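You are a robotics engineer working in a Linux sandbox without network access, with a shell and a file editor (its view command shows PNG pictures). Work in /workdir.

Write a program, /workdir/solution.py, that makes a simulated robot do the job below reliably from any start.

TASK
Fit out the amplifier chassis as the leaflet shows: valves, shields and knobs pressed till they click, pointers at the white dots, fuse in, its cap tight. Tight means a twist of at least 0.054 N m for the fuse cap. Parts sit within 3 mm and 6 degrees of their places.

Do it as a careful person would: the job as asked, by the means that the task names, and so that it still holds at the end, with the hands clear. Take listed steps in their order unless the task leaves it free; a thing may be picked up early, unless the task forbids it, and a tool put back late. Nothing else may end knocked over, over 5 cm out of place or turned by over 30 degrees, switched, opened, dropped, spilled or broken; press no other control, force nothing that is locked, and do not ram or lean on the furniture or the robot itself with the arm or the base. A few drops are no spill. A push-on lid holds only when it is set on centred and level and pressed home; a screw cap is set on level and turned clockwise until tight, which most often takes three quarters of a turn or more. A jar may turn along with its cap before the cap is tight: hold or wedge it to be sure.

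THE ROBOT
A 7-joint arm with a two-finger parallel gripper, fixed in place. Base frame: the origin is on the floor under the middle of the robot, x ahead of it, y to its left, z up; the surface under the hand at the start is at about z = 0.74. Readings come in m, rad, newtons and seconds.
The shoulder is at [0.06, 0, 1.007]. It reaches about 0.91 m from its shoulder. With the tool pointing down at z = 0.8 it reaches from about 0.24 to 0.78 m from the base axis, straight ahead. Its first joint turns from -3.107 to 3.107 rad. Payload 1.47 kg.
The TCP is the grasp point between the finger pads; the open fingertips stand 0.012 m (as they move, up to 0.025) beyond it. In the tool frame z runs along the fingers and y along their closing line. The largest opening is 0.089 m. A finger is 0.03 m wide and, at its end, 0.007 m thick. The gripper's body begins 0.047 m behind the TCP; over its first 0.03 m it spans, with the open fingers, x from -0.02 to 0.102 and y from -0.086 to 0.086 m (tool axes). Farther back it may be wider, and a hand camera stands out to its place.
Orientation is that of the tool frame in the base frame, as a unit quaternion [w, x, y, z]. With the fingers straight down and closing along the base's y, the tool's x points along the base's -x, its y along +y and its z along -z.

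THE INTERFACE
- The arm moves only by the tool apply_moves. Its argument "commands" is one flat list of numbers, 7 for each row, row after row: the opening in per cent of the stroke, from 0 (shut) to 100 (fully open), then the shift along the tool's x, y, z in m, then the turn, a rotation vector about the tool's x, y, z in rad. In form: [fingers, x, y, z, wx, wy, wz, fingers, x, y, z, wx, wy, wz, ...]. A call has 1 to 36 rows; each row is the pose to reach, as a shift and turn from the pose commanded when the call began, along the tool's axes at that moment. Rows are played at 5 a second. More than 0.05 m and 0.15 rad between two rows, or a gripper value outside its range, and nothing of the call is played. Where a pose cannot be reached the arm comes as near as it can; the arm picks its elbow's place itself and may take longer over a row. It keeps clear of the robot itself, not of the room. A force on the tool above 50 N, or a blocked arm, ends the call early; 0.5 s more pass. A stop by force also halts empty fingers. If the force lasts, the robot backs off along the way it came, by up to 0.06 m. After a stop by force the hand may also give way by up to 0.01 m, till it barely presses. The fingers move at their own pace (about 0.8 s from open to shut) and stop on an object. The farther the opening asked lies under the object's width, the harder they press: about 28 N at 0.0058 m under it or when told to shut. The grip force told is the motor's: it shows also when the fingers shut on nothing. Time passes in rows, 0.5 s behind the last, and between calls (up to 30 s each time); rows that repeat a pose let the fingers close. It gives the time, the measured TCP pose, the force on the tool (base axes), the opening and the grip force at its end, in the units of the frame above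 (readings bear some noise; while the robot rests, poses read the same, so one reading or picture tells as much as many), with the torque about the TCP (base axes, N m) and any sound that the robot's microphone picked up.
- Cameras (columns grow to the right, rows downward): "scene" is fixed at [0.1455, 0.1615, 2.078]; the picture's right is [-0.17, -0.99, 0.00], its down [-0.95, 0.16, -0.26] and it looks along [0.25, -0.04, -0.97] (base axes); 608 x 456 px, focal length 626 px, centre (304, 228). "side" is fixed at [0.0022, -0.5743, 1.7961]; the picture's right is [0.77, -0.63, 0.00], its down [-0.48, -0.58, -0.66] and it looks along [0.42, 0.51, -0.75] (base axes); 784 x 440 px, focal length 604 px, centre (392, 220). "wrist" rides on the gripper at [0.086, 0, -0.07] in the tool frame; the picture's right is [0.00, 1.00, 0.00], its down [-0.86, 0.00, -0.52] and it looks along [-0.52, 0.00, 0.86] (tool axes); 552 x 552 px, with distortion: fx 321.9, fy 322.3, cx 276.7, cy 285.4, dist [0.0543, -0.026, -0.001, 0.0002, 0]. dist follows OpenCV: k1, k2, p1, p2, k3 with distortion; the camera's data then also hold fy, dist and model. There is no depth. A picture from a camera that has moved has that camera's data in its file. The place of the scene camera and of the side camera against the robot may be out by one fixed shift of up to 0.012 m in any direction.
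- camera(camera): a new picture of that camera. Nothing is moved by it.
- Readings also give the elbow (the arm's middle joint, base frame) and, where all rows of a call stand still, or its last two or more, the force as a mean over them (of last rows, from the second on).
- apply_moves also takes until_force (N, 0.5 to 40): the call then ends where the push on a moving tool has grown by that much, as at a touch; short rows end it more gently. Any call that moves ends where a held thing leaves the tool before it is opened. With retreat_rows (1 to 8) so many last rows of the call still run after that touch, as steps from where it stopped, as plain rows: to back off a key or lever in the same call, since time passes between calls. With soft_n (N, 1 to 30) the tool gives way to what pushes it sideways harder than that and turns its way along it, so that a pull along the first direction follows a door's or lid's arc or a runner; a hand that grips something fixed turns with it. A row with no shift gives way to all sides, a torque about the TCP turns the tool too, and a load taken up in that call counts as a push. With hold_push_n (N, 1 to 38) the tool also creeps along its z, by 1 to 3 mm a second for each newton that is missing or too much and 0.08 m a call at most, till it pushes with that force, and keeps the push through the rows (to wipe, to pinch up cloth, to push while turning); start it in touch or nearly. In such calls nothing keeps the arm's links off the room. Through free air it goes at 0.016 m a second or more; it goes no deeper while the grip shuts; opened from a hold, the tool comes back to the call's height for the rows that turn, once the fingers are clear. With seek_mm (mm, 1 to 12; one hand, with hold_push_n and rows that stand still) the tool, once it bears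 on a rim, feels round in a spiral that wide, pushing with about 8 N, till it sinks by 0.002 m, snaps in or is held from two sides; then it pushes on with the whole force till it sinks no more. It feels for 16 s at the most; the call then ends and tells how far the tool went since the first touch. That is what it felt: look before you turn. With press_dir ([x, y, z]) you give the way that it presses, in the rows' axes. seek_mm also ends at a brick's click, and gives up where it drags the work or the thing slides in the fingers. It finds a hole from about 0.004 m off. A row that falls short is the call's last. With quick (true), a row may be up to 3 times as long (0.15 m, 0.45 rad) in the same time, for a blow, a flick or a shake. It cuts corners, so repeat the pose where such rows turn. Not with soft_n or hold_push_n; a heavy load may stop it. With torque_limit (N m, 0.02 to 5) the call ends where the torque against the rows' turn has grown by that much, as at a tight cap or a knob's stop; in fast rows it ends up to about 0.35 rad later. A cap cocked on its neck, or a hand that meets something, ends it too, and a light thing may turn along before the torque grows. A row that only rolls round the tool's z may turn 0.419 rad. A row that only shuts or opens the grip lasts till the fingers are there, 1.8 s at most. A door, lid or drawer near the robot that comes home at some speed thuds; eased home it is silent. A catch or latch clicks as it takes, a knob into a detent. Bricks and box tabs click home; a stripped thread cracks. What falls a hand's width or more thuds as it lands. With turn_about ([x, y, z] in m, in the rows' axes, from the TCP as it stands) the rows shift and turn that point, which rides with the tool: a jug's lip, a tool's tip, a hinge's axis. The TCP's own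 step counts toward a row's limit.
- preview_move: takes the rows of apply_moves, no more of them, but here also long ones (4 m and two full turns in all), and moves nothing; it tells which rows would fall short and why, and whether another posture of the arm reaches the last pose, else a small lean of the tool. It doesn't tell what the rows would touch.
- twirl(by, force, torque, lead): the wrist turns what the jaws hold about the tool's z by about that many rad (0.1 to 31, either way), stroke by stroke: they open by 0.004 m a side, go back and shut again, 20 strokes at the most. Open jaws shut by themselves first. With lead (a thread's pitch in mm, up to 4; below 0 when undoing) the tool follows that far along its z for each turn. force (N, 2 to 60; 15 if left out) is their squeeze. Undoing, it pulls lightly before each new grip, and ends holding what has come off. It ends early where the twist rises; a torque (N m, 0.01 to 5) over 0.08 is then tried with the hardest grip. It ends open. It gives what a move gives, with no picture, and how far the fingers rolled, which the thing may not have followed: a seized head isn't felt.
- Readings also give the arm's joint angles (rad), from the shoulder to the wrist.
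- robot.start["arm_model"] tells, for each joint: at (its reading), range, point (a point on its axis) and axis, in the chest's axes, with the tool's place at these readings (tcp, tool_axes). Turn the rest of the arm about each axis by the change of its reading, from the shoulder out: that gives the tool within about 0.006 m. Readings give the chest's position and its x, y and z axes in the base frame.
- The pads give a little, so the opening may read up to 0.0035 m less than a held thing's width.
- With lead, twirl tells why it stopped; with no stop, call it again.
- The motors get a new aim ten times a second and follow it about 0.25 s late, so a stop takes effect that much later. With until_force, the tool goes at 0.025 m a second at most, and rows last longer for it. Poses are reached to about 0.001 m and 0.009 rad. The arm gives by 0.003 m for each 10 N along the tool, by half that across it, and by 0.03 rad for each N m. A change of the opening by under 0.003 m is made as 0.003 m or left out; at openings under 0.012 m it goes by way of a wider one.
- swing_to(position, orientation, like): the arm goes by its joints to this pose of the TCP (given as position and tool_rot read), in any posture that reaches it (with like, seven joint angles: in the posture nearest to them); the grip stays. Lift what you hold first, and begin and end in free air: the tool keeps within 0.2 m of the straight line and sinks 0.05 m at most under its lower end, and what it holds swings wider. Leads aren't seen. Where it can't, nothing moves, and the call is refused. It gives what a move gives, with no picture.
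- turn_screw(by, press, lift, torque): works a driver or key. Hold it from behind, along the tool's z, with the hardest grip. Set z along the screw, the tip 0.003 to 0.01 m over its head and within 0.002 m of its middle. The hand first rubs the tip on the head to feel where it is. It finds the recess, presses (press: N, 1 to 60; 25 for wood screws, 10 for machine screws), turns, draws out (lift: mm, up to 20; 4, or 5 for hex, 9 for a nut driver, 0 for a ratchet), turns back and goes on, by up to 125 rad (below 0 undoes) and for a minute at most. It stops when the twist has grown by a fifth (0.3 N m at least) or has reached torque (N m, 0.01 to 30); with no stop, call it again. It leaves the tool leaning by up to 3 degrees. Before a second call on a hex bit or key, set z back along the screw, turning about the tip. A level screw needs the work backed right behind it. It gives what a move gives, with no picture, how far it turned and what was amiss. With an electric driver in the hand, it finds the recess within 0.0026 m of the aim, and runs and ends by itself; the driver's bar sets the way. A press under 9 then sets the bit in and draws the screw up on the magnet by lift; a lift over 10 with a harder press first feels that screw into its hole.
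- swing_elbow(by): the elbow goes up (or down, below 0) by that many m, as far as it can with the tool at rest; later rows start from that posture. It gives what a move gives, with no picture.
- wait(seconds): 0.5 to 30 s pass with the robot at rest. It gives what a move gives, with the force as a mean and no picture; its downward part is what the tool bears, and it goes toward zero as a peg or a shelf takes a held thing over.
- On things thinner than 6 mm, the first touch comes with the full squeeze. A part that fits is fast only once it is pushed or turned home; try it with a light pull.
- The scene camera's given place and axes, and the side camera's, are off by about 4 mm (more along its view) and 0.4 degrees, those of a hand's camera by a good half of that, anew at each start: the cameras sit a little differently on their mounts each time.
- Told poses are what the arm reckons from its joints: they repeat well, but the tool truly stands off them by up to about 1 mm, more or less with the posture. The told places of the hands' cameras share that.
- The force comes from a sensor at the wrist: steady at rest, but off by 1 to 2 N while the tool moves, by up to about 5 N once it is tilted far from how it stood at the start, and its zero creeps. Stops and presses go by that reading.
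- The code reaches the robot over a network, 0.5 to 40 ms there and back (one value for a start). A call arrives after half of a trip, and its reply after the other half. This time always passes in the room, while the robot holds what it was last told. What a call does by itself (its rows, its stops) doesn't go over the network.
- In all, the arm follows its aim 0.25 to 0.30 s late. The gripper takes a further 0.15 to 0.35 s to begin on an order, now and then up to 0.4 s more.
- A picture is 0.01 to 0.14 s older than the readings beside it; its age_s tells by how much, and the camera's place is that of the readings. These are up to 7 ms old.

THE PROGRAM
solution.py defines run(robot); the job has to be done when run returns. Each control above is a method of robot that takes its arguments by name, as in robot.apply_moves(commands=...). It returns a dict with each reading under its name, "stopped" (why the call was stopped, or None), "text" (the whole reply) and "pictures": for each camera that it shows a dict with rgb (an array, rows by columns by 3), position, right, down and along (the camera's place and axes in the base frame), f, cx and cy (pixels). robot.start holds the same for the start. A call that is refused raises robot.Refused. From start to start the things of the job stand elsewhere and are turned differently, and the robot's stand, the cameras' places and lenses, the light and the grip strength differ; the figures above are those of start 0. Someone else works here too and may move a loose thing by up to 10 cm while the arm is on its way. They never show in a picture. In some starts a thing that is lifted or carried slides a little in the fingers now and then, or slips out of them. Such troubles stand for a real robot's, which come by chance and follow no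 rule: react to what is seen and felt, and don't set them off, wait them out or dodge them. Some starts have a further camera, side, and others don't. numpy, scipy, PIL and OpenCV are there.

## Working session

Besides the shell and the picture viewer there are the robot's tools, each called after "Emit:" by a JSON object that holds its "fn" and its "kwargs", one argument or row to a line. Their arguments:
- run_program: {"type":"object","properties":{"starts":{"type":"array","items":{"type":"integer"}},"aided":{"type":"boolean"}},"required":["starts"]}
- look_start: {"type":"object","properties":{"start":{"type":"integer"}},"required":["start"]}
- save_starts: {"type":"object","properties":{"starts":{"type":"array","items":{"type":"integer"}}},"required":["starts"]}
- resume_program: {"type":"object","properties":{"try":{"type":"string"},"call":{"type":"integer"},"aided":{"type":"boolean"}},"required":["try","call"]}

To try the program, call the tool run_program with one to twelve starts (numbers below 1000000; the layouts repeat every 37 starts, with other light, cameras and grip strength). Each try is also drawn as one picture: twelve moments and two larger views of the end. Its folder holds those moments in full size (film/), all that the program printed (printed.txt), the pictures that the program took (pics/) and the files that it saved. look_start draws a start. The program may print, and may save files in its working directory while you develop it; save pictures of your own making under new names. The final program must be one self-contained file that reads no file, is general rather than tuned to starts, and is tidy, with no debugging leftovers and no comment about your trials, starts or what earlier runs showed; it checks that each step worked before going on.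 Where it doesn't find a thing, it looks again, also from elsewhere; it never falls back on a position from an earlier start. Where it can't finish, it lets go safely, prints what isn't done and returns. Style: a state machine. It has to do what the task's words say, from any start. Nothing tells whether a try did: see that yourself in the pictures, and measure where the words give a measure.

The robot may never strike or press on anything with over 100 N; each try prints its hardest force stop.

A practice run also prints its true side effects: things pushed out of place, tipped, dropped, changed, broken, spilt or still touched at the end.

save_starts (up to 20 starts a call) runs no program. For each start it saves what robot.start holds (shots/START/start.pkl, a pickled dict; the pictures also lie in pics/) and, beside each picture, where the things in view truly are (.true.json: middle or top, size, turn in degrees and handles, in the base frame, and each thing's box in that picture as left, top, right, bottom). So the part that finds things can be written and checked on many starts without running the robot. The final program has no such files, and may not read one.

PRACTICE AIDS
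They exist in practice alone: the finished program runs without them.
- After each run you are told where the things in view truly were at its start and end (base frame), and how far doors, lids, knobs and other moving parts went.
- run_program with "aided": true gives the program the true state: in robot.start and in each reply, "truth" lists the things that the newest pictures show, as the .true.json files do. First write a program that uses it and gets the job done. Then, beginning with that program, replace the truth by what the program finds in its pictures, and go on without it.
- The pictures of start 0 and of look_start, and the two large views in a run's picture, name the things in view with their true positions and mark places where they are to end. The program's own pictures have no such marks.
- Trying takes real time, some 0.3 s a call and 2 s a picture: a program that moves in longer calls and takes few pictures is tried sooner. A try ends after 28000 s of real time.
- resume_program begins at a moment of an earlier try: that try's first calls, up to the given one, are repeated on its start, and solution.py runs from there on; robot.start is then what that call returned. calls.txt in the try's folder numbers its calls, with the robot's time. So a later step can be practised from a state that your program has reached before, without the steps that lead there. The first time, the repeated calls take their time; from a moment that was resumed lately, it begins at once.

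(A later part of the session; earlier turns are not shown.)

```bash
cd /workdir; cat src/e_arm.py src/f_plan.py src/g_grip.py
```

```text
# ----------------------------------------------------------------------------------------- arm

DOWN = turn(Y, np.pi)


class Kinematics:
    """The arm's joints, for telling beforehand what it can reach and how it will give."""

    STIFFNESS = np.array([1500, 1500, 1000, 1000, 1000, 800, 800])

    def __init__(self, start):
        model = start['arm_model']
        chest = pose(start['chest position'], np.transpose(start['chest axes']))
        self.points, self.axes = transform(chest, np.array(model['point'])), unit(rotate(chest, np.array(model['axis'])))
        self.tool = chest @ pose(model['tcp'], np.transpose(model['tool_axes']))
        self.rest, self.limits, self.shoulder = np.array(model['at']), np.array(model['range']).T, self.points[1]

    def chain(self, joints):
        """The joints' places and axes, and the tool's pose, for a stack of joint angles."""
        motion, points, axes = np.tile(np.eye(4), (len(joints), 1, 1)), [], []
        for point, axis, angles in zip(self.points, self.axes, (joints - self.rest).T):
            points.append(transform(motion, point))
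            axes.append(rotate(motion, axis))
            motion = motion @ pose(point) @ turn(axis, angles) @ pose(-point)
        return np.stack(points, 1), np.stack(axes, 1), motion @ self.tool

    def solve(self, frames):
        """Elbow-up joint angles for a stack of tool poses, and their ease: 0 out of reach, 1 comfortable."""
        joints = np.tile([0, 0.3, 0, 1.6, 0, 1.3, 0], (len(frames), 1))
        joints[:, 0] = self.bearing(place_of(frames) - 0.25 * axis_of(frames))
        for _ in range(14):
            points, axes, tool = self.chain(joints)
            miss = np.hstack([place_of(frames) - place_of(tool), 0.3 * np.cross(axis_of(tool), axis_of(frames))])
            rates = np.concatenate([np.cross(axes, place_of(tool)[:, None] - points), 0.3 * axes], -1)
            rates[:, 2] = 0
            step = np.linalg.solve(rates @ rates.swapaxes(1, 2) + 1e-5 * np.eye(7), rates @ miss[..., None])[..., 0]
            joints[:, :6] += step[:, :6] / np.maximum(abs(step[:, :6]).max(1, keepdims=True) / 0.4, 1)
            joints[:, 3] = np.clip(joints[:, 3], 0.35, 3.1)
        joints[:, 6] = np.arctan2(dot(axis_of(frames, 0), axis_of(tool, 1)), dot(axis_of(frames, 0), axis_of(tool, 0)))
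        room = np.minimum(joints - self.limits[0], self.limits[1] - joints).min(1)
        ease = np.min([ramp(room, 0.05, 0.3), ramp(joints[:, 3], 0.45, 0.8), ramp(abs(joints[:, 4]), 2.0, 1.4),
                       ramp(joints[:, 5], 0.2, 0.45), ramp(abs(joints[:, 6]), 2.75, 2.3),
                       ramp(norm(place_of(frames)[:, :2]), 0.215, 0.3)], 0)
        return joints, ease * (norm(miss) < 0.5 * MM)

    def within_reach(self, frames):
        """The tool poses, leaned outward about the TCP where the arm would otherwise fall short of them."""
        wrist = place_of(frames) - 0.25 * axis_of(frames) - self.shoulder
        excess = norm(wrist[..., :2]) - 0.076 - np.sqrt(np.maximum(0.639 ** 2 - wrist[..., 2] ** 2, 0))
        lean = unit(np.cross(wrist, Z)) * np.clip(excess / 0.25, 0, 0.2)[..., None]
        return nudge(frames, np.concatenate([0 * lean, lean], -1))

    def links(self, joints):
        """Points along the middle of the wrist and the forearm."""
        points, axes, tool = self.chain(joints)
        return np.stack([place_of(tool) - axis_of(tool) * back for back in (0.18, 0.22, 0.25)]
                        + [points[:, 5] - axes[:, 4] * back for back in (0, 0.07, 0.14, 0.21, 0.28)], 1)

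    def give(self, joints):
        """The matrix that tells how far the tool yields to a force, in m/N."""
        points, axes, tool = (column[0] for column in self.chain(joints[None]))
        rates, own = np.cross(axes, place_of(tool) - points), tool[:3, :3]
        return rates.T / self.STIFFNESS @ rates + own * (0.2 * MM, 0.2 * MM, 0.3 * MM) @ own.T

    def bearing(self, places):
        return np.arctan2(places[..., 1] - self.shoulder[1], places[..., 0] - self.shoulder[0])

    def to_polar(self, frame, wrist):
        """(bearing, radius, height, two leans, roll) of a tool pose, with the roll wound like the wrist joint."""
        bearing = self.bearing(place_of(frame))
        local = turn(Z, -bearing) @ frame
        upright = aligned(local, -Z)
        roll = -np.arctan2(upright[1, 0], upright[0, 0])
        return np.array([bearing, norm((place_of(frame) - self.shoulder)[:2]), frame[2, 3],
                         *turn_between(upright, local)[:2], wrist + wrap(roll - wrist)])

    def from_polar(self, polar):
        bearing, radius, height, lean_x, lean_y, roll = np.moveaxis(np.asarray(polar), -1, 0)
        return (shift(*self.shoulder[:2]) @ turn(Z, bearing) @ shift(radius, 0, height)
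                @ turn(vec(lean_x, lean_y)) @ DOWN @ turn(Z, roll + np.pi))


class Arm:
    """Moves the tool in straight lines, and keeps track of the pose that the robot was last told."""

    def __init__(self, robot):
        self.robot, self.kinematics, self.sounds = robot, Kinematics(robot.start), ''
        self.read(robot.start)
        self.aim, self.opening = self.tool, self.width

    def read(self, reply):
        self.tool = pose(reply['position'], Rotation.from_quat(np.roll(reply['tool_rot'], -1)).as_matrix())
        self.joints, self.force = np.array(reply['joint angles']), np.array(reply['wrist_force'])
        self.width, self.squeeze, self.reply = reply['gripper_width'], reply['grip_force'], reply
        self.sounds += ''.join(line for line in reply['text'].splitlines() if line.startswith('heard'))
        return reply['stopped']

    @property
    def holding(self):
        return self.squeeze > 6 and self.width > 2.5 * MM

    def perform(self, control, **arguments):
        """Runs one of the robot's own routines, which leave the tool where they see fit."""
        stopped = self.read(getattr(self.robot, control)(**arguments))
        self.aim = self.tool
        return stopped

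    def play(self, frames, **options):
        """Takes the tool through these poses. Tells whether a touch, if one is asked for, ended it."""
        for batch in np.array_split(self.kinematics.within_reach(frames), (len(frames) + 19) // 20):
            rows = step_between(np.eye(4), inverse(self.aim) @ batch)
            rows = np.insert(rows, 0, np.clip(100 * self.opening / OPEN, 0, 100), axis=1)
            stopped = self.read(self.robot.apply_moves(commands=rows.ravel().tolist(), **options))
            if stopped and options and 'as was asked' in stopped:
                way = step_between(self.aim, batch[-1])
                share = dot(place_of(self.tool) - place_of(self.aim), way[:3]) / max(dot(way[:3], way[:3]), 1e-9)
                self.aim = nudge(self.aim, way * np.clip(share, 0, 1))
                return True
            self.aim = batch[-1]
            if stopped or 'out of reach' in self.reply['text']:
                self.aim = self.tool
                raise Trouble(stopped or 'a pose was out of reach')
        return False

    def line(self, goal, stride=0.02, **options):
        way = step_between(self.aim, goal)
        count = int(max(norm(way[:3]) / stride, norm(way[3:]) / 0.12)) + 1
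        return self.play(nudge(self.aim, np.linspace(0, 1, count + 1)[1:, None] * way), **options)

    def rise(self, height, stride=0.02):
        self.line(shift(z=height) @ self.aim, stride)

    def feel(self, goal, force=3.0, stride=0.004):
        """Moves toward the goal and tells whether something was touched on the way."""
        return self.line(goal, stride, until_force=force)

    def trim(self):
        """In free air the tool is where it was told to be, but for noise: this keeps the two in step."""
        self.aim = nudge(self.aim, 0.4 * step_between(self.aim, self.tool))

    def jaws(self, opening):
        self.opening = min(opening, OPEN)
        self.play(np.array([self.aim] * 2))


# ------------------------------------------------------------------------------------ planning

FAR = 0.025
CRUISE = 0.162


def skin(solid, spacing):
    """Points all over a solid's faces."""
    points = vec(*combinations(*(np.linspace(-half, half, int(2 * half / spacing) + 2) for half in solid.half)))
    points = points[(abs(points) >= solid.half).any(1)]
    if solid.cylinder:
        points[:, :2] /= np.maximum(norm(points[:, :2]) / solid.half[0], 1)[:, None]
    return transform(solid.frame, points)


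@functools.cache
def hand_skin(millimetres):
    return np.concatenate([skin(solid, max(0.004, -0.13 * solid.frame[2, 3]))
                           for solid in hand_solids(millimetres * MM)]).astype(np.float32)


def hand_points(width):
    return hand_skin(round(width / MM))


@functools.cache
def part_points(kind):
    return np.concatenate([skin(solid, 0.004) for solid in kind.solids]).astype(np.float32)


def gaps(frames, points, solids, far=FAR):
    """For each solid and each pose, the least distance to the points that ride with the pose, up to far."""
    points = transform(frames.astype(np.float32), points.astype(np.float32))
    least = np.full((len(solids) + 1, len(frames)), far)
    x, y, z = np.ascontiguousarray(np.moveaxis(points, -1, 0))
    lows, highs = (np.stack([extreme(column, 1) for column in (x, y, z)], -1) for extreme in (np.min, np.max))
    for row, solid in zip(least, solids):
        low, high = solid.corners().min(0) - far, solid.corners().max(0) + far
        if ((low < highs) & (high > lows)).all(1).any():
            near = np.nonzero((z < high[2]) & (x > low[0]) & (x < high[0]) & (y > low[1]) & (y < high[1]))
            np.minimum.at(row, near[0], solid.distance(points[near]))
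    return least


def clearance(frames, points, solids):
    return gaps(frames, points, solids).min(0)


def lowest(frames, points):
    return (frames[..., 2, :3] @ points.T).min(-1) + frames[..., 2, 3]


class Planner:
    """Chooses poses and paths that the arm can reach and that keep clear of the known world."""

    def __init__(self, kinematics, world):
        self.kinematics, self.world = kinematics, world

    def ease(self, frames):
        """As Kinematics.solve tells it, but 0 also where the wrist or forearm would touch something."""
        joints, ease = self.kinematics.solve(frames)
        links = self.kinematics.links(joints)
        for solid in self.world.solids():
            ease *= solid.distance(links).min(1) > 0.065
        return ease

    def above(self, frames, points):
        """The poses raised till the hand and its load pass over everything but the leaflet."""
        rise = np.maximum(self.world.table + CRUISE - lowest(frames, points), 0)
        return self.kinematics.within_reach(shift(z=rise) @ frames)

    def route(self, start, wrist, goal, points):
        """Poses that lead from one raised pose to another, round the leaflet if need be."""
        kinematics = self.kinematics
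        ends = np.array([kinematics.to_polar(start, wrist),
                         kinematics.to_polar(goal, kinematics.solve(goal[None])[0][0, 6])])
        needed = min(0.012, clearance(np.array([start, goal]), points, self.world.solids()).min() - 2 * MM)
        for height, radius in ((0, 1), (0, 0.6), (0.25, 0.6), (0, 0.5), (0.25, 0.5), (0.33, 0.6), (0.33, 0.5), (0.4, 0.42)):
            vias = ends.copy()
            vias[:, 1], vias[:, 2] = np.minimum(ends[:, 1], radius), np.maximum(ends[:, 2], self.world.table + height)
            legs = []
            for a, b in itertools.pairwise([ends[0], *vias, ends[1]]):
                fine = kinematics.from_polar(np.linspace(a, b, 21))
                steps = step_between(fine[:-1], fine[1:]) * 20
                count = int(np.ceil(max(norm(steps[:, :3]).max() / 0.04, norm(steps[:, 3:]).max() / 0.14) - 1e-3))
                legs.append(np.linspace(a, b, count + 1)[1:])
            path = self.above(kinematics.from_polar(np.concatenate(legs + [ends[1:]])), points)
            bad = (self.ease(path) == 0) | (clearance(path, points, self.world.solids()) < needed)
            if not bad[np.argmin(bad):].any():
                return path
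        raise Trouble('no clear way for the arm')

    def viewpoint(self, target, direction, start, wrist, without=None, remove=0.2):
        """A tool pose from which the camera sees the target from about that direction, or None."""
        yaw, lean_x, lean_y, right, down, far = combinations(
            round_about(20), (-0.3, 0, 0.3), (-0.3, 0, 0.3, 0.55), (-0.3, 0, 0.3), (-0.45, -0.25, -0.05), (1, 1.15, 1.3, 1.5, 1.75))
        frames = turn(Z, yaw) @ DOWN @ turn(vec(lean_x, lean_y))
        back = -(frames[:, :3, :3] @ rotate(LENS, unit(vec(right, down, 1)))[..., None])[..., 0]
        frames[:, :3, 3] = target + back * (remove * far)[:, None] - rotate(frames, place_of(LENS))
        roll = wrap(self.kinematics.bearing(place_of(frames)) - yaw - np.pi)
        cost = (4 * angle_between(back, direction) + 2 * far + 0.6 * np.hypot(lean_x, lean_y) + abs(right)
                + 2 * abs(down + 0.2) + 0.15 * abs(roll - wrist) + norm(place_of(frames) - place_of(start)))
        solids, points = self.world.solids(without), hand_points(OPEN)
        usable = (lowest(frames, points) > self.world.table + CRUISE) & (abs(roll) < 2.6)
        for solid in solids:
            usable &= solid.depth(target, back) > remove * far
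        frames = frames[usable][np.argsort(cost[usable])]
        for batch in np.array_split(frames, len(frames) // 100 + 1) if len(frames) else ():
            batch = batch[self.ease(batch) > 0.3]
            batch = batch[clearance(batch, points, solids) > 0.02] if len(batch) else batch
            if len(batch):
                return batch[0]
        return None


# ------------------------------------------------------------------------------------ gripping

SPINS = turn(Z, round_about(36))


@dataclass
class Grip:
    """A way to hold a part. frame: the part's pose in the tool frame. gape: the opening to come and go with."""
    frame: np.ndarray
    width: float
    gape: float
    cost: float

    @property
    def slant(self):
        return angle_between(axis_of(self.frame), -Z)


def side_grips(kind, low, high, radius):
    """Grips across one cylinder of a part, from any slant; a corner of each pad bites past its axis."""
    tip = fingertip(2 * radius)
    slant, side, bite, height = combinations(
        np.radians([0, 15, 30, 38, 45, 60, 75, 90, 105, 120, 135, 150, 180]), (-1, 1),
        np.array([2.5, 7, 8.5, 11, 15.5, 22]) * MM, np.linspace(0, kind.length + 0.014, 18))
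    frames, height = turn(Y, np.pi - side * slant), np.where(np.cos(slant) < 0, kind.length - height, height)
    deeper = vec(side * np.cos(slant), 0, np.sin(slant))
    corner = vec(15.5 * MM * np.sign(deeper[:, 0]), 0, tip)
    frames[:, :3, 3] = corner - deeper * bite[:, None] - axis_of(frames) * height[:, None]
    heights = np.linspace(low, high, 60)
    spine = transform(frames, vec(z=heights))
    held = (abs(spine[..., 0]) < 15 * MM) & (abs(spine[..., 2] - tip + 19.5 * MM) < 18.5 * MM)
    contact, wanted = held.mean(1) * (high - low), min(0.02, 0.85 * (high - low))
    cost = (0.5 * slant + 4 * ramp(contact, wanted, 0) + abs(heights[held.argmax(1)] / MM - kind.hold) / 25
            + 2 * ramp(bite / MM, 10, 0) + abs(bite / MM - 15.5) / 20)
    usable = np.flatnonzero(contact > min(0.4 * wanted, 7 * MM))
    points = np.concatenate([part_points(kind) + Z * margin for margin in (-1.5 * MM, 1.5 * MM)])
    usable = usable[clearance(frames[usable], points, hand_solids(2 * radius)) > -0.2 * MM]
    return [Grip(frames[k], 2 * radius, 2 * kind.radius + 6 * MM, cost[k]) for k in usable]


@functools.cache
def grips_for(kind):
    """All grips worth trying, the best first: across the part, across a knob's skirt, or end to end."""
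    grips = [grip for cylinder in kind.bulk[0 if kind in KNOBS else -1:]
             for grip in side_grips(kind, *np.array(cylinder) * MM)]
    if kind.length < OPEN - 0.012:
        aside, bite, side = combinations(np.arange(-12, 13, 4), (2.5, 5, 8), (-1, 1))
        frames = (shift(aside * MM, 0, fingertip(kind.length) - bite * MM) @ turn(X, side * np.pi / 2)
                  @ shift(z=-kind.length / 2))
        grips += [Grip(frame, kind.length, kind.length + 8 * MM, cost)
                  for frame, cost in zip(frames, 5.5 + abs(aside) / 12 - bite / 4)]
    return sorted(grips, key=lambda grip: grip.cost)


def levelled(frame):
    """A lying part's pose, turned about its axis till its y is level."""
    return frame @ turn(Z, np.arctan2(frame[2, 1], frame[2, 0])) if abs(frame[2, 2]) < 0.9 else frame


@dataclass
class Goal:
    """Poses at which a part may be let go, with their costs, and the grips that will do for them."""
    stage: Stage
    frames: np.ndarray
    costs: np.ndarray
    slant: float = np.pi
    keyed: bool = False


@dataclass
class Transfer:
    """How a part is taken from where it is to a goal: the grip and the tool's poses at both ends."""
    grip: Grip
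    pick: np.ndarray
    put: np.ndarray
    goal: Goal
    cost: float


class GripPlanner(Planner):
    """Finds the grip that takes a part to its seat, or else one step nearer to standing upright."""

    def __init__(self, kinematics, world):
        super().__init__(kinematics, world)
        self.failed = []

    def strain(self, frames, widths, solids, slope=0.45):
        """The cost of each tool pose, from how near the hand comes to things and the arm to its limits."""
        cost = np.full(len(frames), np.inf)
        corners = np.concatenate([solid.corners() for width in widths for solid in hand_solids(width)])
        floor = lowest(frames, corners) - self.world.table
        alive = np.flatnonzero((frames[:, 2, 2] < -0.42) & (abs(frames[:, 2, 1]) < slope) & (floor > 0.5 * MM))
        for points, far in ((corners, MM), (np.concatenate([hand_points(widths[-1]), corners]), 0.012)):
            room = np.vstack([gaps(frames[alive], points, solids, far), floor[alive]])
            alive, room = alive[room.min(0) > 0.5 * MM], room[:, room.min(0) > 0.5 * MM]
        if len(alive):
            ease = np.min([self.ease(frames[alive]), self.ease(self.above(frames[alive], corners)),
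                           self.kinematics.solve(shift(z=0.07) @ frames[alive])[1] + 0.2], 0)
            risk = (8 * np.exp(-room / (1.5 * MM)) + ramp(room, 0.012, 0)).sum(0)
            for tool in self.failed:
                risk += 5 * ramp(norm(step_between(tool, frames[alive]) * (1, 1, 1, 0.04, 0.04, 0)), 0.02, 0.005)
            cost[alive] = np.where(ease > 0.1, risk + 2 * (1 - ease) + 4 * abs(frames[alive, 2, 1]), np.inf)
        return cost

    def tool_costs(self, frames, grips, solids, slope=0.45):
        """Tool poses and their costs, by grip, by pose of the part, and by spin about its axis."""
        tools = frames[:, None] @ SPINS @ inverse(np.array([grip.frame for grip in grips]))[:, None, None]
        costs = self.strain(tools.reshape(-1, 4, 4), (grips[0].width, grips[0].gape), solids, slope)
        return tools, costs.reshape(tools.shape[:3])

    def completed(self, grip, picks, pick_costs, goal, solids):
        """The best transfer to a goal that begins with one of these picks."""
        puts, costs = (column[0] for column in self.tool_costs(goal.frames, [grip], solids, 0.21))
        costs += grip.cost + goal.costs[:, None] + (pick_costs if goal.keyed else pick_costs.min())
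        where, spin = np.unravel_index(costs.argmin(), costs.shape)
        return Transfer(grip, picks[spin if goal.keyed else pick_costs.argmin()], puts[where, spin], goal, costs.min())

    def transfer(self, part, seat):
        """The cheapest transfer that brings the part on toward its seat, or None."""
        solids, best = self.world.solids(part), Transfer(None, None, None, None, np.inf)
        for goal in [self.seat_goal(part, seat)] + self.resting_goals(part, beyond=part.stage):
            queue = [grip for grip in grips_for(part.kind) if grip.slant < goal.slant + 0.01]
            while queue and queue[0].cost + goal.costs.min() < best.cost:
                grips = [grip for grip in queue[:24] if grip.width == queue[0].width]
                queue = [grip for grip in queue[:24] if grip.width != queue[0].width] + queue[24:]
                picks, pick_costs = self.tool_costs(levelled(part.frame)[None], grips, solids)
                for grip, pick, pick_cost in zip(grips, picks[:, 0], pick_costs[:, 0]):
                    if grip.cost + pick_cost.min() + goal.costs.min() < best.cost - 0.05:
                        best = min(best, self.completed(grip, pick, pick_cost, goal, solids), key=lambda plan: plan.cost)
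        return best if best.grip else None

    def way_to_let_go(self, part, grip):
        """The transfer that sets a part down as it is held."""
        plan = min((self.completed(grip, [None], np.zeros(1), goal, self.world.solids(part))
                    for goal in self.resting_goals(part, beyond=Stage.LOOSE)), key=lambda plan: plan.cost)
        if plan.cost == np.inf:
            raise Trouble(f'no way to set the {part.kind.name} down')
        return plan

    def free_spot(self, without=None):
        """A bare place on the table, as a frame along whose x the hand can lean both ways."""
        bare, solids = self.world.bare, self.world.solids(without)
        reach = norm((bare - self.kinematics.shoulder)[:, :2])
        places, reach = bare[abs(reach - 0.44) < 0.17], reach[abs(reach - 0.44) < 0.17]
        around = cKDTree(bare).query_ball_point(places, 0.11, return_length=True) / (np.pi * 11 ** 2)
        room = np.min([solid.distance(places) for solid in solids], 0)
        costs = 20 * (1 - around) + 3 * ramp(room, 0.12, 0.05) + 3 * ramp(reach, 0.5, 0.6)
        best = np.argsort(costs)[:600:4]
        if not len(best):
            raise Trouble('no free place on the table')
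        spots = pose(places[best]) @ turn(Z, self.kinematics.bearing(places[best]) + np.pi / 2)
        tools = turn(Z, [0, np.pi])[:, None] @ turn(Y, np.radians([60, -35])) @ DOWN @ shift(z=-0.055)
        strains = self.strain((spots[:, None, None] @ tools).reshape(-1, 4, 4), [0.07], solids)
        return spots[np.argmin(costs[best] + np.minimum(strains, 9).reshape(len(spots), -1).sum(1))]

    def seat_goal(self, part, seat):
        descent = DESCENTS[part.kind]
        return Goal(Stage.SET_IN, self.world.seat(seat, descent.lowest)[None], np.zeros(1), np.radians(descent.slant),
                    keyed=part.kind in KNOBS)

    def resting_goals(self, part, beyond):
        """Standing and lying at a free spot, as far as those are beyond the given stage."""
        spot, drops = self.free_spot(part), np.array([0, 2, 4, 6])
        stand = Goal(Stage.STOOD_UP, shift(z=drops * MM) @ spot, 3 + 0.1 * drops ** 2, np.radians(60))
        lie = Goal(Stage.LAID_OUT, spot @ lying(part.kind, vec(z=drops[:2] * MM), np.array([0, np.pi])),
                   7 + 0.3 * drops[:2].repeat(2))
        return [goal for goal in [stand] * part.kind.stands + [lie] if goal.stage > beyond]

    def widest(self, tool, grip, part):
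        """The opening to come and go with: wider than the grip needs, where there is room."""
        widths = np.minimum(grip.gape + np.array([12, 8, 4, 0]) * MM, OPEN)
        rooms = [gaps(tool[None], hand_points(width), self.world.solids(part), 5 * MM) for width in widths]
        return next(width for width, room in zip(widths, rooms) if (room > rooms[-1] - 0.3 * MM).all())

    def upright_hand(self, frame, width, part):
        """Poses of the hand pointing down with its fingertips at the frame, by spin, and their costs."""
        tools = frame @ SPINS @ DOWN @ shift(z=-fingertip(width))
        tools = pose(place_of(frame), self.kinematics.within_reach(tools)[:, :3, :3]) @ shift(z=-fingertip(width))
        return tools, self.strain(tools, [width + 0.008 * (width > 0)], self.world.solids(part))

    def shove(self, part):
        """Two poses between which shut fingertips on a hemmed-in part drag it to where it can be gripped."""
        solids, frame = self.world.solids(part), levelled(part.frame)
        across = axis_of(frame, 1)
        along = np.cross(across, Z)
        moves = np.array([a * along + b * across for a in (-50, -25, 0, 25, 50) for b in (-18, -9, 0, 9, 18) if a or b]) * MM
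        grips = [grip for grip in grips_for(part.kind) if abs(grip.slant - tilt_of(frame)) < 0.3]
        grips = [grip for grip in grips if grip.width == grips[0].width][:120:4]
        costs = self.tool_costs(pose(moves) @ frame, grips, solids)[1].min((0, 2)) + 60 * abs(moves @ along)
        top = vec(*part.middle[:2], -lowest(DOWN @ frame, skin(part.kind.solids[-1], MM)))
        side, lean = combinations((-1, 1), (-0.4, -0.2, 0, 0.2, 0.4))
        tools = (pose(top) @ turn(Z, np.arctan2(side * across[1], side * across[0])) @ DOWN @ turn(X, lean)
                 @ shift(z=-fingertip(0)))
        for move in moves[np.argsort(costs)][:np.isfinite(costs).sum()]:
            rooms = gaps(pose(np.linspace(0, move, 6) + Z * 3 * MM) @ frame, part_points(part.kind), solids, MM)
            rolled = across * (move @ across)
            ways = pose(np.linspace(-rolled / 2, move + rolled / 2, 3))[:, None] @ tools
            strains = self.strain(ways.reshape(-1, 4, 4), [0], solids).reshape(3, -1).sum(0)
            if (rooms > rooms[:, :1] - MM).all() and strains.min() < np.inf:
                return ways[::2, strains.argmin()]
        raise Trouble(f'no way to get at the {part.kind.name}')
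```

```bash
cd /workdir; cat src/h_eyes.py src/i_job.py
```

```text
# ------------------------------------------------------------------------------------- looking

GUARD = 5.0


class Observer:
    """Takes the hand camera about and keeps the world up to date with what it sees."""

    def __init__(self, robot):
        self.robot, self.arm, self.world = robot, Arm(robot), World()
        self.planner = GripPlanner(self.arm.kinematics, self.world)
        self.mount, self.grey = np.eye(4), None

    def travel(self, goal, opening=None, load=np.zeros((0, 3), np.float32)):
        """Goes straight up, then across to the pose above the goal, setting the jaws on the way if told to."""
        arm = self.arm
        opening = arm.opening if opening is None else opening
        points = np.concatenate([hand_points(arm.width), hand_points(opening), load])
        raised = self.planner.above(arm.aim, points)
        if raised[2, 3] > arm.aim[2, 3] + 0.005:
            arm.line(raised, 0.03)
        self.raise_elbow(points)
        arm.opening = opening
        arm.play(self.planner.route(raised, arm.joints[6], self.planner.above(goal, points), points))
        arm.trim()
        self.raise_elbow(points)

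    def approach(self, goal, **options):
        self.travel(goal, **options)
        if self.arm.feel(goal, GUARD, 0.02):
            raise Trouble('the hand met something on its way down')
        self.arm.trim()

    def raise_elbow(self, points):
        """The elbow wanders as the tool moves; this brings it back to where the planner has it, if the robot can."""
        arm = self.arm
        joints, ease = (column[0] for column in arm.kinematics.solve(arm.tool[None]))
        if ease > 0 and abs(joints - arm.joints).max() > 0.4:
            swept = arm.kinematics.chain(np.linspace(arm.joints, joints, 5))[2]
            if clearance(swept, points, self.world.solids()).min() > 0.012:
                with contextlib.suppress(self.robot.Refused):
                    arm.perform('swing_to', position=arm.reply['position'], orientation=arm.reply['tool_rot'],
                                like=joints.tolist())

    def picture(self, camera='wrist'):
        picture = self.robot.camera(camera=camera)['pictures'][camera]
        return dict(picture, tool=self.arm.tool, width=self.arm.width)

    def view(self, picture):
        hand = [solid.at(picture['tool']) for solid in hand_solids(picture['width'])]
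        return View(picture, self.grey, self.mount, hand)

    def glance(self, without=None):
        return self.view(self.picture()).shade(self.world.solids(without))

    def look_at(self, target, direction, without=None, remove=0.2):
        """A list with one view of the target from about that direction, or none if it cannot be had."""
        goal = self.planner.viewpoint(target, direction, self.arm.aim, self.arm.joints[6], without, remove)
        if goal is None:
            return []
        self.travel(goal, OPEN)
        return [self.glance(without)]

    def bearing_of_work(self):
        """The direction in which the cameras see most of the chassis's blue."""
        kinematics = self.arm.kinematics
        places = grid_around(vec(*kinematics.shoulder[:2], TABLE + 0.05), 0.8, 0.01)
        blue = np.zeros(len(places))
        for picture in (self.picture('scene'), self.picture()):
            blue += View(picture, table_colour([picture])).shade([]).tone_match(places, BLUE)[0] > 0.8
        bearings, present = kinematics.bearing(places), kinematics.bearing(place_of(self.arm.tool))
        return present + np.median(wrap(bearings[blue > 0] - present)) if blue.any() else present

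    def sweep(self, middle, span):
        """Pictures from high above the leaflet, along an arc over the table."""
        kinematics, pictures = self.arm.kinematics, []
        bearings = middle + np.linspace(-span, span, int(2 * span / 0.3) + 1)
        side = 1.0 if self.arm.joints[6] > 0 else -1.0
        for bearing in bearings[::1 if kinematics.bearing(place_of(self.arm.tool)) < middle else -1]:
            goal = kinematics.from_polar([bearing + 0.05 * side, 0.55, TABLE + 0.325, -0.3 * side, 0, 1.57 * side])
            self.travel(goal, OPEN)
            pictures.append(self.picture())
        return pictures

    def find_furniture(self, span):
        pictures = self.sweep(self.bearing_of_work(), span)
        self.grey = table_colour(pictures)
        views, world = [self.view(picture) for picture in pictures], World()
        scene = self.picture('scene')
        scene = View(scene, table_colour([scene]))
        centre = vec(*views[len(views) // 2].eye[:2], TABLE)
        for fixture in (CHASSIS, FITTINGS_BLOCK, VALVE_BLOCK, LEAFLET):
            sources = [view.shade(world.furniture()) for view in views + [scene] * (fixture is LEAFLET)]
            frame, merit = world.find_fixture(fixture, sources, centre, 0.5)
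            if merit < 0.45:
                raise Trouble(f'the {fixture.name} was not found')
            world.fixtures[fixture], centre = frame, place_of(world.fixtures.get(CHASSIS, frame))
        world.tell_blocks_apart(views)
        self.world.move_chassis(world.fixtures[CHASSIS])
        self.world.fixtures = world.fixtures
        return views

    def views_of_chassis(self):
        frame = self.world.fixtures[CHASSIS]
        return [view for x, lean in ((-0.06, (-0.6, -0.3)), (0, (0, -0.8)), (0.06, (0.6, -0.3)), (0, (0, 0.5)), (0, (0, 0)))
                for view in self.look_at(transform(frame, vec(x, -0.02, 0.06)), rotate(frame, vec(*lean, 1)))]

    def views_of_block(self, block):
        frame = self.world.fixtures[block]
        offsets = rotate(frame, vec((85, 90, 85, -85, -90, -85), (-115, 0, 115, 115, 0, -115)) * MM)
        return self.views_around(place_of(frame), offsets)

    def views_around(self, centre, offsets):
        return [view for offset in offsets for view in
                self.look_at(self.world.ground(centre + offset) + Z * 0.012, Z + 0.3 * unit(offset), remove=0.23)]

    def survey(self, span):
        """Finds the furniture and all loose parts anew; the first time, it also calibrates the hand camera."""
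        world, first = self.world, not len(self.world.bare)
        views = self.find_furniture(span)
        world.parts, world.refuted = [part for part in world.parts if part.stage >= Stage.SET_IN], []
        close = {VALVE_BLOCK: self.views_of_block(VALVE_BLOCK), CHASSIS: self.views_of_chassis(),
                 FITTINGS_BLOCK: self.views_of_block(FITTINGS_BLOCK)}
        views = [view.shade(world.solids()) for view in sum(close.values(), views)]
        world.move_chassis(fit(CHASSIS, world.fixtures[CHASSIS], views, freedoms(0.01, 0.001, 0, 0.1),
                               (8, 6, 4, 3, 2, 1.2, 1, 1), self.mount if first else None)[0])
        world.table = world.fixtures[CHASSIS][2, 3]
        for fixture in (VALVE_BLOCK, FITTINGS_BLOCK, LEAFLET):
            frame = shift(z=world.table - TABLE) @ world.fixtures[fixture]
            world.fixtures[fixture] = fit(fixture, frame, views, freedoms(0.005, spin=0.03), (6, 4, 2, 1))[0]
        world.map_table([view.shade(world.solids()) for view in views])
        for block, kinds in ((VALVE_BLOCK, VALVES), (FITTINGS_BLOCK, set(DESCENTS) - set(VALVES))):
            places = world.ground(grid_around(place_of(world.fixtures[block]), 0.25, 0.004))
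            world.take_in(kinds, places[(world.gap(block, places) < 0.12) & (world.gap(CHASSIS, places) > 0)], close[block])

    def search(self, centre):
        """Looks for the missing parts around a place."""
        around = round_about(4) + self.arm.kinematics.bearing(centre) + np.pi / 4
        views = self.views_around(centre, 0.06 * vec(np.cos(around), np.sin(around)))
        self.world.check_furniture(views)
        self.world.take_in(DESCENTS, self.world.ground(grid_around(centre, 0.15, 0.004)), views)

    def comb(self, start):
        """Searches all the table within reach, from the start outward, till no part is missing."""
        places = np.concatenate([self.world.bare, place_of(np.array(list(self.world.fixtures.values())))])
        places = places[norm((places - self.arm.kinematics.shoulder)[:, :2]) < 0.75]
        while len(places) and self.world.missing():
            centre = places[norm(places - start).argmin()]
            places = places[norm(places - centre) > 0.2]
            self.search(centre)

    def inspect(self, part):
        """Looks closely at a part and corrects its pose. Returns the views, or none if it is not there."""
        kind, way = part.kind, axis_of(part.frame) * (1, 1, 0)
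        if norm(way) < 0.5:
            way = 0.5 * np.cross(Z, unit(part.middle * (1, 1, 0)))
        way = way * (1.0 if kind.mouth else 0.5) * np.sign(way @ (place_of(self.arm.tool) - part.middle))
        views = [view for side in (way, -way) for view in self.look_at(part.middle, Z + side, part, 0.17)]
        self.world.check_furniture(views)
        seen = settle(kind, part.frame, views)
        if kind.mouth:
            seen.frame = max(seen.frame, end_for_end(kind, seen.frame), key=lambda f: mouth_contrast(kind, f, views))
        if max([seen.merit] + [0.8 * likeness(kind, seen.frame[None], [view])[0] for view in views]) < CONVINCING:
            return []
        part.frame = pointing(kind, seen.frame, views) if kind in KNOBS and seen.upright else seen.frame
        return views


# ------------------------------------------------------------------------------------- the job

ATTEMPTS = 12
HOPS = sorted(itertools.product(range(-3, 4), range(-1, 2)), key=lambda hop: np.hypot(hop[0], 1.6 * hop[1]))


class State(Enum):
    SURVEY = auto()
    CHOOSE = auto()
    INSPECT = auto()
    SEARCH = auto()
    SHOVE = auto()
    PICK = auto()
    SET_DOWN = auto()
    INSERT = auto()
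    ALIGN = auto()
    PRESS = auto()
    SCREW = auto()
    RECOVER = auto()
    WITHDRAW = auto()
    DONE = auto()


def backed_off(tool, height):
    """The tool pose raised by that much, in the plane of its pads."""
    closing = axis_of(tool, 1)
    up = Z - closing * closing[2]
    return pose(up * height / up[2]) @ tool


class Job:
    """The state machine. Each state is the method of its name, which returns the next state."""

    def __init__(self, robot):
        self.robot, self.eyes = robot, Observer(robot)
        self.arm, self.world, self.planner = self.eyes.arm, self.eyes.world, self.eyes.planner
        self.steps, self.troubles, self.surveyed = list(LEAFLET_STEPS), 0, False
        self.part = self.plan = self.grip = None
        self.views = []

    @property
    def kind(self):
        return self.steps[0][0]

    @property
    def seat(self):
        return self.steps[0][1]

    @property
    def fastening(self):
        """The state that follows once the part is set in."""
        return State.SCREW if self.kind is CAP else State.ALIGN if self.kind in KNOBS else State.PRESS

    def run(self):
        state = State.SURVEY
        while state is not State.DONE and self.troubles < ATTEMPTS + 3:
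            if self.troubles >= ATTEMPTS:
                state = State.WITHDRAW
            try:
                state = getattr(self, state.name.lower())()
            except (Trouble, self.robot.Refused) as trouble:
                print(f'{state.name.lower()}: {trouble}')
                self.troubles += 1
                self.surveyed &= not isinstance(trouble, Rearranged)
                state = State.RECOVER
        for kind, seat in self.steps:
            print(f'Not done: the {kind.name} at {seat}.')

    # The states.

    def survey(self):
        self.part, self.surveyed = None, False
        self.eyes.survey(span=0.8 + 0.3 * (self.troubles % 3))
        self.eyes.comb(place_of(self.world.fixtures[CHASSIS]))
        self.surveyed = True
        return State.CHOOSE

    def choose(self):
        """Takes up the leaflet's next step, with the part for it that is farthest on."""
        if not self.steps:
            return State.WITHDRAW
        parts = [part for part in self.world.parts if part.kind is self.kind and part.stage < Stage.HOME]
        if not parts:
            raise Rearranged(f'no {self.kind.name} was found')
        self.part = max(parts, key=lambda part: (part.stage, self.world.gap(CHASSIS, part.middle) < 0, part.upright,
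                                                 -norm(part.middle)))
        return State.INSPECT

    def inspect(self):
        """Makes sure of the part's pose and plans its next move."""
        self.views = self.eyes.inspect(self.part)
        if not self.views:
            print(f'The {self.kind.name} is not where it was; looking for it.')
            self.world.refuted.append(self.part)
            return State.SEARCH
        if self.part.stage is Stage.SET_IN:
            return self.fastening
        self.plan = self.planner.transfer(self.part, self.seat)
        return State.PICK if self.plan else State.SHOVE

    def search(self):
        """Looks for a part that has moved: around its last place first, then farther and farther off."""
        self.world.parts.remove(self.part)
        place, self.part = self.part.middle, None
        self.troubles += 1
        self.eyes.search(place)
        self.eyes.comb(place)
        return State.CHOOSE

    def shove(self):
        """Drags a part that is too closely hemmed in to be gripped out into the open."""
        arm, (start, end) = self.arm, self.planner.shove(self.part)
        self.eyes.approach(shift(z=0.01) @ start, opening=0)
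        if not arm.feel(shift(z=-0.006) @ start, 2.5, 0.002):
            raise Trouble(f'the fingers did not meet the {self.kind.name}')
        arm.line(end @ inverse(start) @ arm.aim, 0.003, hold_push_n=3)
        arm.aim = arm.tool
        arm.rise(0.008, 0.002)
        return State.SEARCH

    def pick(self):
        arm, part, grip = self.arm, self.part, self.plan.grip
        height, opening = self.way_out(self.plan.pick) + 0.012, self.planner.widest(self.plan.pick, grip, part)
        self.planner.failed.append(self.plan.pick)
        self.eyes.approach(backed_off(self.plan.pick, height), opening=opening)
        tool = self.last_look() @ self.plan.pick
        for goal, stride in ((backed_off(tool, height - 0.016), 0.02), (tool, 0.004)):
            if arm.feel(goal, 4, stride):
                if arm.tool[2, 3] > tool[2, 3] + 2.5 * MM:
                    raise Trouble(f'the fingers met something on their way to the {self.kind.name}')
                arm.rise(MM)
        arm.jaws(grip.width - 0.007)
        if abs(arm.width - grip.width + MM) > 3.5 * MM:
            arm.jaws(opening)
            raise Trouble(f'the fingers did not get a proper hold of the {self.kind.name}')
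        off = step_between(grip.frame, inverse(arm.tool) @ tool @ grip.frame)
        self.grip = replace(grip, frame=nudge(grip.frame, off * (1, 0, 1, 0, 1, 0)))
        if self.is_fast(0.03, 8):
            self.let_go(part.stage)
            raise Trouble(f'the {self.kind.name} is stuck')
        self.planner.failed.pop()
        return State.INSERT if self.plan.goal.stage is Stage.SET_IN else State.SET_DOWN

    def set_down(self):
        """Stands or lays the part on the free spot, to take it again in a better way."""
        arm, part, target = self.arm, self.part, self.plan.put @ self.plan.grip.frame
        self.carry(shift(z=0.015) @ target)
        arm.feel(shift(z=0.008) @ target @ inverse(self.grip.frame))
        if not arm.feel(shift(z=-0.012) @ target @ inverse(self.grip.frame), 2.5, 0.0015):
            raise Trouble('the table was not met')
        self.let_go(self.plan.goal.stage)
        heading, ground = np.arctan2(part.frame[1, 2], part.frame[0, 2]), self.world.ground(part.middle)
        part.frame = pose(ground) if part.upright else lying(self.kind, ground[None], heading)[0]
        return State.INSPECT if self.surveyed else State.SURVEY

    def insert(self):
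        """Lowers the part into its seat, hopping about a little if it meets the rim."""
        arm, world, descent = self.arm, self.world, DESCENTS[self.kind]
        spin = inverse(self.plan.goal.frames[0]) @ self.plan.put @ self.plan.grip.frame
        self.check_chassis(self.carry(world.seat(self.seat, descent.clear + 20) @ spin))
        closing, height = axis_of(arm.aim, 1), descent.clear
        arm.sounds = ''
        for aside, across in HOPS:
            hop = pose((aside * np.cross(closing, Z) + across * closing) * descent.hop * MM)
            over, under = (hop @ world.seat(self.seat, level) @ spin @ inverse(self.grip.frame)
                           for level in (height + 4, descent.lowest - 5 * (self.kind in VALVES)))
            if arm.feel(over, GUARD):
                continue
            arm.feel(under, 5 if self.kind is CAP else 3, 0.003)
            height = self.height_of(arm.tool @ self.grip.frame)
            low_enough = height < descent.entered and self.kind not in VALVES
            if low_enough or self.sinks() or self.is_fast(0.004, GUARD):
                self.let_go(Stage.SET_IN)
                return self.fastening
        raise Trouble(f'the {self.kind.name} would not go in at {self.seat}')

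    def align(self):
        """Turns a knob that sits loose on its shaft till it points at its white dot."""
        arm, knob, rest = self.arm, self.kind, DESCENTS[self.kind].home + 1
        width, seat = 2 * knob.solids[-1].half[0], self.world.seat(self.seat, rest)
        tool = self.hover(rest + knob.hold + 2, width, width + 0.02)
        for _ in range(5):
            view = self.eyes.glance(self.part)
            seen = settle(knob, seat, [view])
            if seen.merit < 0.6 * CONVINCING or norm(place_of(seen.frame) - place_of(seat)) > 3 * MM:
                self.touch_top()
                raise Trouble(f'the {knob.name} was not seen on its shaft')
            error = turn_between(pointing(knob, seen.frame, [view]), seat)[2]
            if abs(error) < np.radians(2):
                return State.PRESS
            arm.feel(tool)
            arm.jaws(width - 0.004)
            tool = tool @ turn(Z, -error)
            arm.line(tool)
            arm.jaws(width + 0.016)
            arm.rise(0.025, 0.008)
        raise Trouble(f'the {knob.name} would not point at its dot')

    def press(self):
        """Presses straight down on the part, harder and harder, till it clicks. The fuse only has to be right down."""
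        arm, home = self.arm, self.touch_top()

        def is_home():
            return arm.tool[2, 3] < home[2, 3] + 2.5 * MM and ('snap' in arm.sounds or self.kind is FUSE)

        for force in range(6, 10 if self.kind is FUSE else 52, 2):
            if not is_home():
                self.push(home, force)
        done = is_home()
        self.push(home, 0)
        arm.rise(0.012)
        if not done:
            self.part.stage = Stage.STOOD_UP
            raise Trouble(f'the {self.kind.name} did not go home')
        return self.next_step()

    def screw(self):
        """Screws the cap down in strokes short enough for the hand to keep clear of the valves."""
        arm, width = self.arm, 2 * CAP.radius
        self.touch_top()
        tools, costs = self.planner.upright_hand(self.world.seat(self.seat, DESCENTS[CAP].home + 13), width, self.part)
        free = np.tile(costs < costs.min() + 1.5, 2)[::-1]
        runs = [np.argmin(np.append(free[k:k + 13], False)) for k in range(len(tools))]
        start, stroke = tools[::-1][np.argmax(runs)], max(max(runs) - 1, 2) * 2 * np.pi / len(tools)
        self.eyes.approach(start, opening=width + 0.008)
        for _ in range(int(22 / stroke)):
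            stopped = arm.perform('twirl', by=stroke, force=20, torque=0.1, lead=1.5)
            arm.opening = arm.width
            if stopped:
                break
            arm.line(start)
        arm.rise(0.035, 0.008)
        if not stopped or 'torque asked' not in stopped:
            raise Trouble('the fuse cap did not get tight')
        self.touch_top()
        arm.rise(0.012)
        if self.height_of(self.part.frame) > DESCENTS[CAP].home + 2:
            raise Trouble('the fuse cap jammed before it was down')
        return self.next_step()

    def recover(self):
        """Frees the hand safely, and looks again: at the part first, at everything if troubles go on."""
        if self.grip and self.arm.holding:
            self.plan = self.planner.way_to_let_go(self.part, self.grip)
            return State.SET_DOWN
        if self.grip:
            self.part.frame, self.grip = pose(self.world.ground(place_of(self.arm.tool))), None
            return State.SEARCH
        return State.INSPECT if self.part and self.surveyed and self.troubles % 4 else State.SURVEY

    def withdraw(self):
        """Sets down whatever is still held, and takes the hand clear of the work."""
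        arm = self.arm
        if self.grip and arm.holding:
            arm.feel(shift(z=self.world.table - arm.aim[2, 3]) @ arm.aim)
            self.let_go(Stage.LOOSE)
        bearing = arm.kinematics.bearing(place_of(arm.tool))
        self.eyes.travel(arm.kinematics.from_polar([bearing, 0.4, TABLE + 0.3, 0, 0, 0]), OPEN)
        return State.DONE

    # What the states share.

    def next_step(self):
        self.part.frame, self.part.stage = self.world.seat(self.seat, DESCENTS[self.kind].home), Stage.HOME
        print(f'Done: the {self.kind.name} at {self.seat}.')
        self.steps, self.part, self.troubles, self.planner.failed = self.steps[1:], None, 0, []
        return State.CHOOSE

    def height_of(self, frame):
        return (frame[2, 3] - self.world.seat(self.seat)[2, 3]) / MM

    def way_out(self, tool):
        """How far the tool must rise from this pose for the fingertips to be clear of the part."""
        top = -lowest(DOWN @ self.part.frame, part_points(self.kind))
        return top + 0.01 - lowest(tool, hand_points(0.02)[hand_points(0.02)[:, 2] > 0])

    def last_look(self):
        """Checks from just above that the part is still there, and returns the last correction to its pose."""
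        part, view = self.part, self.eyes.glance(self.part)
        if view.find(self.kind.shape.marks(part.frame[None], view.eye, 48)[0])[2].mean() < 0.6:
            return np.eye(4)
        seen = settle(self.kind, part.frame, [view])
        if seen.merit < 0.6 * CONVINCING or norm(seen.middle - part.middle) > 4 * MM:
            raise Trouble(f'the {self.kind.name} is not where it was seen')
        before = part.frame
        part.frame = fit(self.kind.shape, before, self.views + [view], leeway(self.kind, before) / 2, (2, 1.2, 1))[0]
        return part.frame @ inverse(before)

    def carry(self, frame):
        """Brings the held part to that pose, and sees there whether it has moved in the jaws. Returns the view."""
        held, middle = self.grip.frame, Z * self.kind.length / 2
        self.eyes.approach(frame @ inverse(held), load=transform(held, part_points(self.kind)))
        if not self.arm.holding:
            raise Trouble(f'the {self.kind.name} has slipped out of the fingers')
        tool, view = self.arm.tool, self.eyes.glance(self.part)
        seen = inverse(tool) @ between_pads(self.kind, tool @ held, tool, view)
        if angle_between(axis_of(seen), axis_of(held)) > 0.15:
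            self.grip = replace(self.grip, frame=seen)
            raise Trouble(f'the {self.kind.name} is held askew')
        slide = transform(seen, middle) - transform(held, middle)
        if norm(slide) > 2.4 * MM:
            print(f'The {self.kind.name} has slid in the fingers.')
            self.grip = replace(self.grip, frame=pose(slide) @ held)
        return view.shade(self.world.solids(self.part) + Part(self.kind, tool @ self.grip.frame).solids)

    def check_chassis(self, view):
        """Corrects the chassis's pose by a close view of it."""
        world, freedom = self.world, freedoms(MM, 0.3 * MM, 0, 0.005)
        world.move_chassis(fit(CHASSIS, world.fixtures[CHASSIS], [view], freedom, (4, 2, 1.2, 1))[0])
        world.check_furniture([view])

    def let_go(self, stage):
        arm, part = self.arm, self.part
        part.frame, part.stage = arm.tool @ self.grip.frame, stage
        arm.jaws(self.planner.widest(arm.tool, self.grip, part))
        self.grip = None
        arm.line(backed_off(arm.aim, self.way_out(arm.aim) + 0.012), 0.008)

    def is_fast(self, height, force):
        """Lifts the held part by that height, unless it resists with that force."""
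        start = self.arm.aim
        fast = self.arm.feel(backed_off(start, height), force, height / 4)
        if fast:
            self.arm.line(start, 0.004)
        return fast

    def sinks(self):
        """Whether the held part sinks under a light push, as it does in its seat but not on the rim."""
        start, touched = self.arm.aim, self.arm.tool[2, 3]
        self.push(start, 12)
        sunk = touched - self.arm.tool[2, 3]
        self.push(start, 0)
        return sunk > 0.8 * MM or 'snap' in self.arm.sounds

    def push(self, tool, force):
        """Bears straight down along the tool pose's plumb line with about that force, allowing for the arm's give."""
        arm = self.arm
        give = arm.kinematics.give(arm.joints) @ (-force * Z)
        try:
            arm.line(pose(give + Z * (arm.tool[2, 3] - tool[2, 3])) @ tool, 0.003)
        except Trouble:
            if 'snap' not in arm.sounds:
                raise

    def hover(self, height, width, opening):
        """Brings the hand upright over the seat. Returns its pose with the fingertips at that height and width."""
        arm = self.arm
        tools, costs = self.planner.upright_hand(self.world.seat(self.seat, height), width, self.part)
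        tool = tools[np.argmin(costs + 0.3 * norm(turn_between(arm.aim, tools)))]
        if norm(step_between(arm.aim, tool) * (5, 5, 0, 1, 1, 1)) > 0.11:
            self.eyes.approach(shift(z=0.03) @ tool, opening=opening)
        return tool

    def touch_top(self):
        """Sets the shut fingertips on the part to feel how deep it sits. Returns the tool's pose for when it is home."""
        arm, descent = self.arm, DESCENTS[self.kind]
        home = self.hover(descent.home + self.kind.length / MM, 0, 0)
        arm.jaws(0)
        if not (arm.feel(shift(z=0.016) @ home, GUARD) or arm.feel(shift(z=-0.006) @ home, 2.5, 0.002)):
            raise Trouble(f'the {self.kind.name} is not in its seat')
        height = descent.home + (arm.tool[2, 3] - home[2, 3]) / MM
        self.part.frame = self.world.seat(self.seat, height)
        if height > descent.entered + 1.5:
            self.part.stage = Stage.STOOD_UP
            raise Trouble(f'the {self.kind.name} sits on the rim')
        return home


def run(robot):
    Job(robot).run()
```

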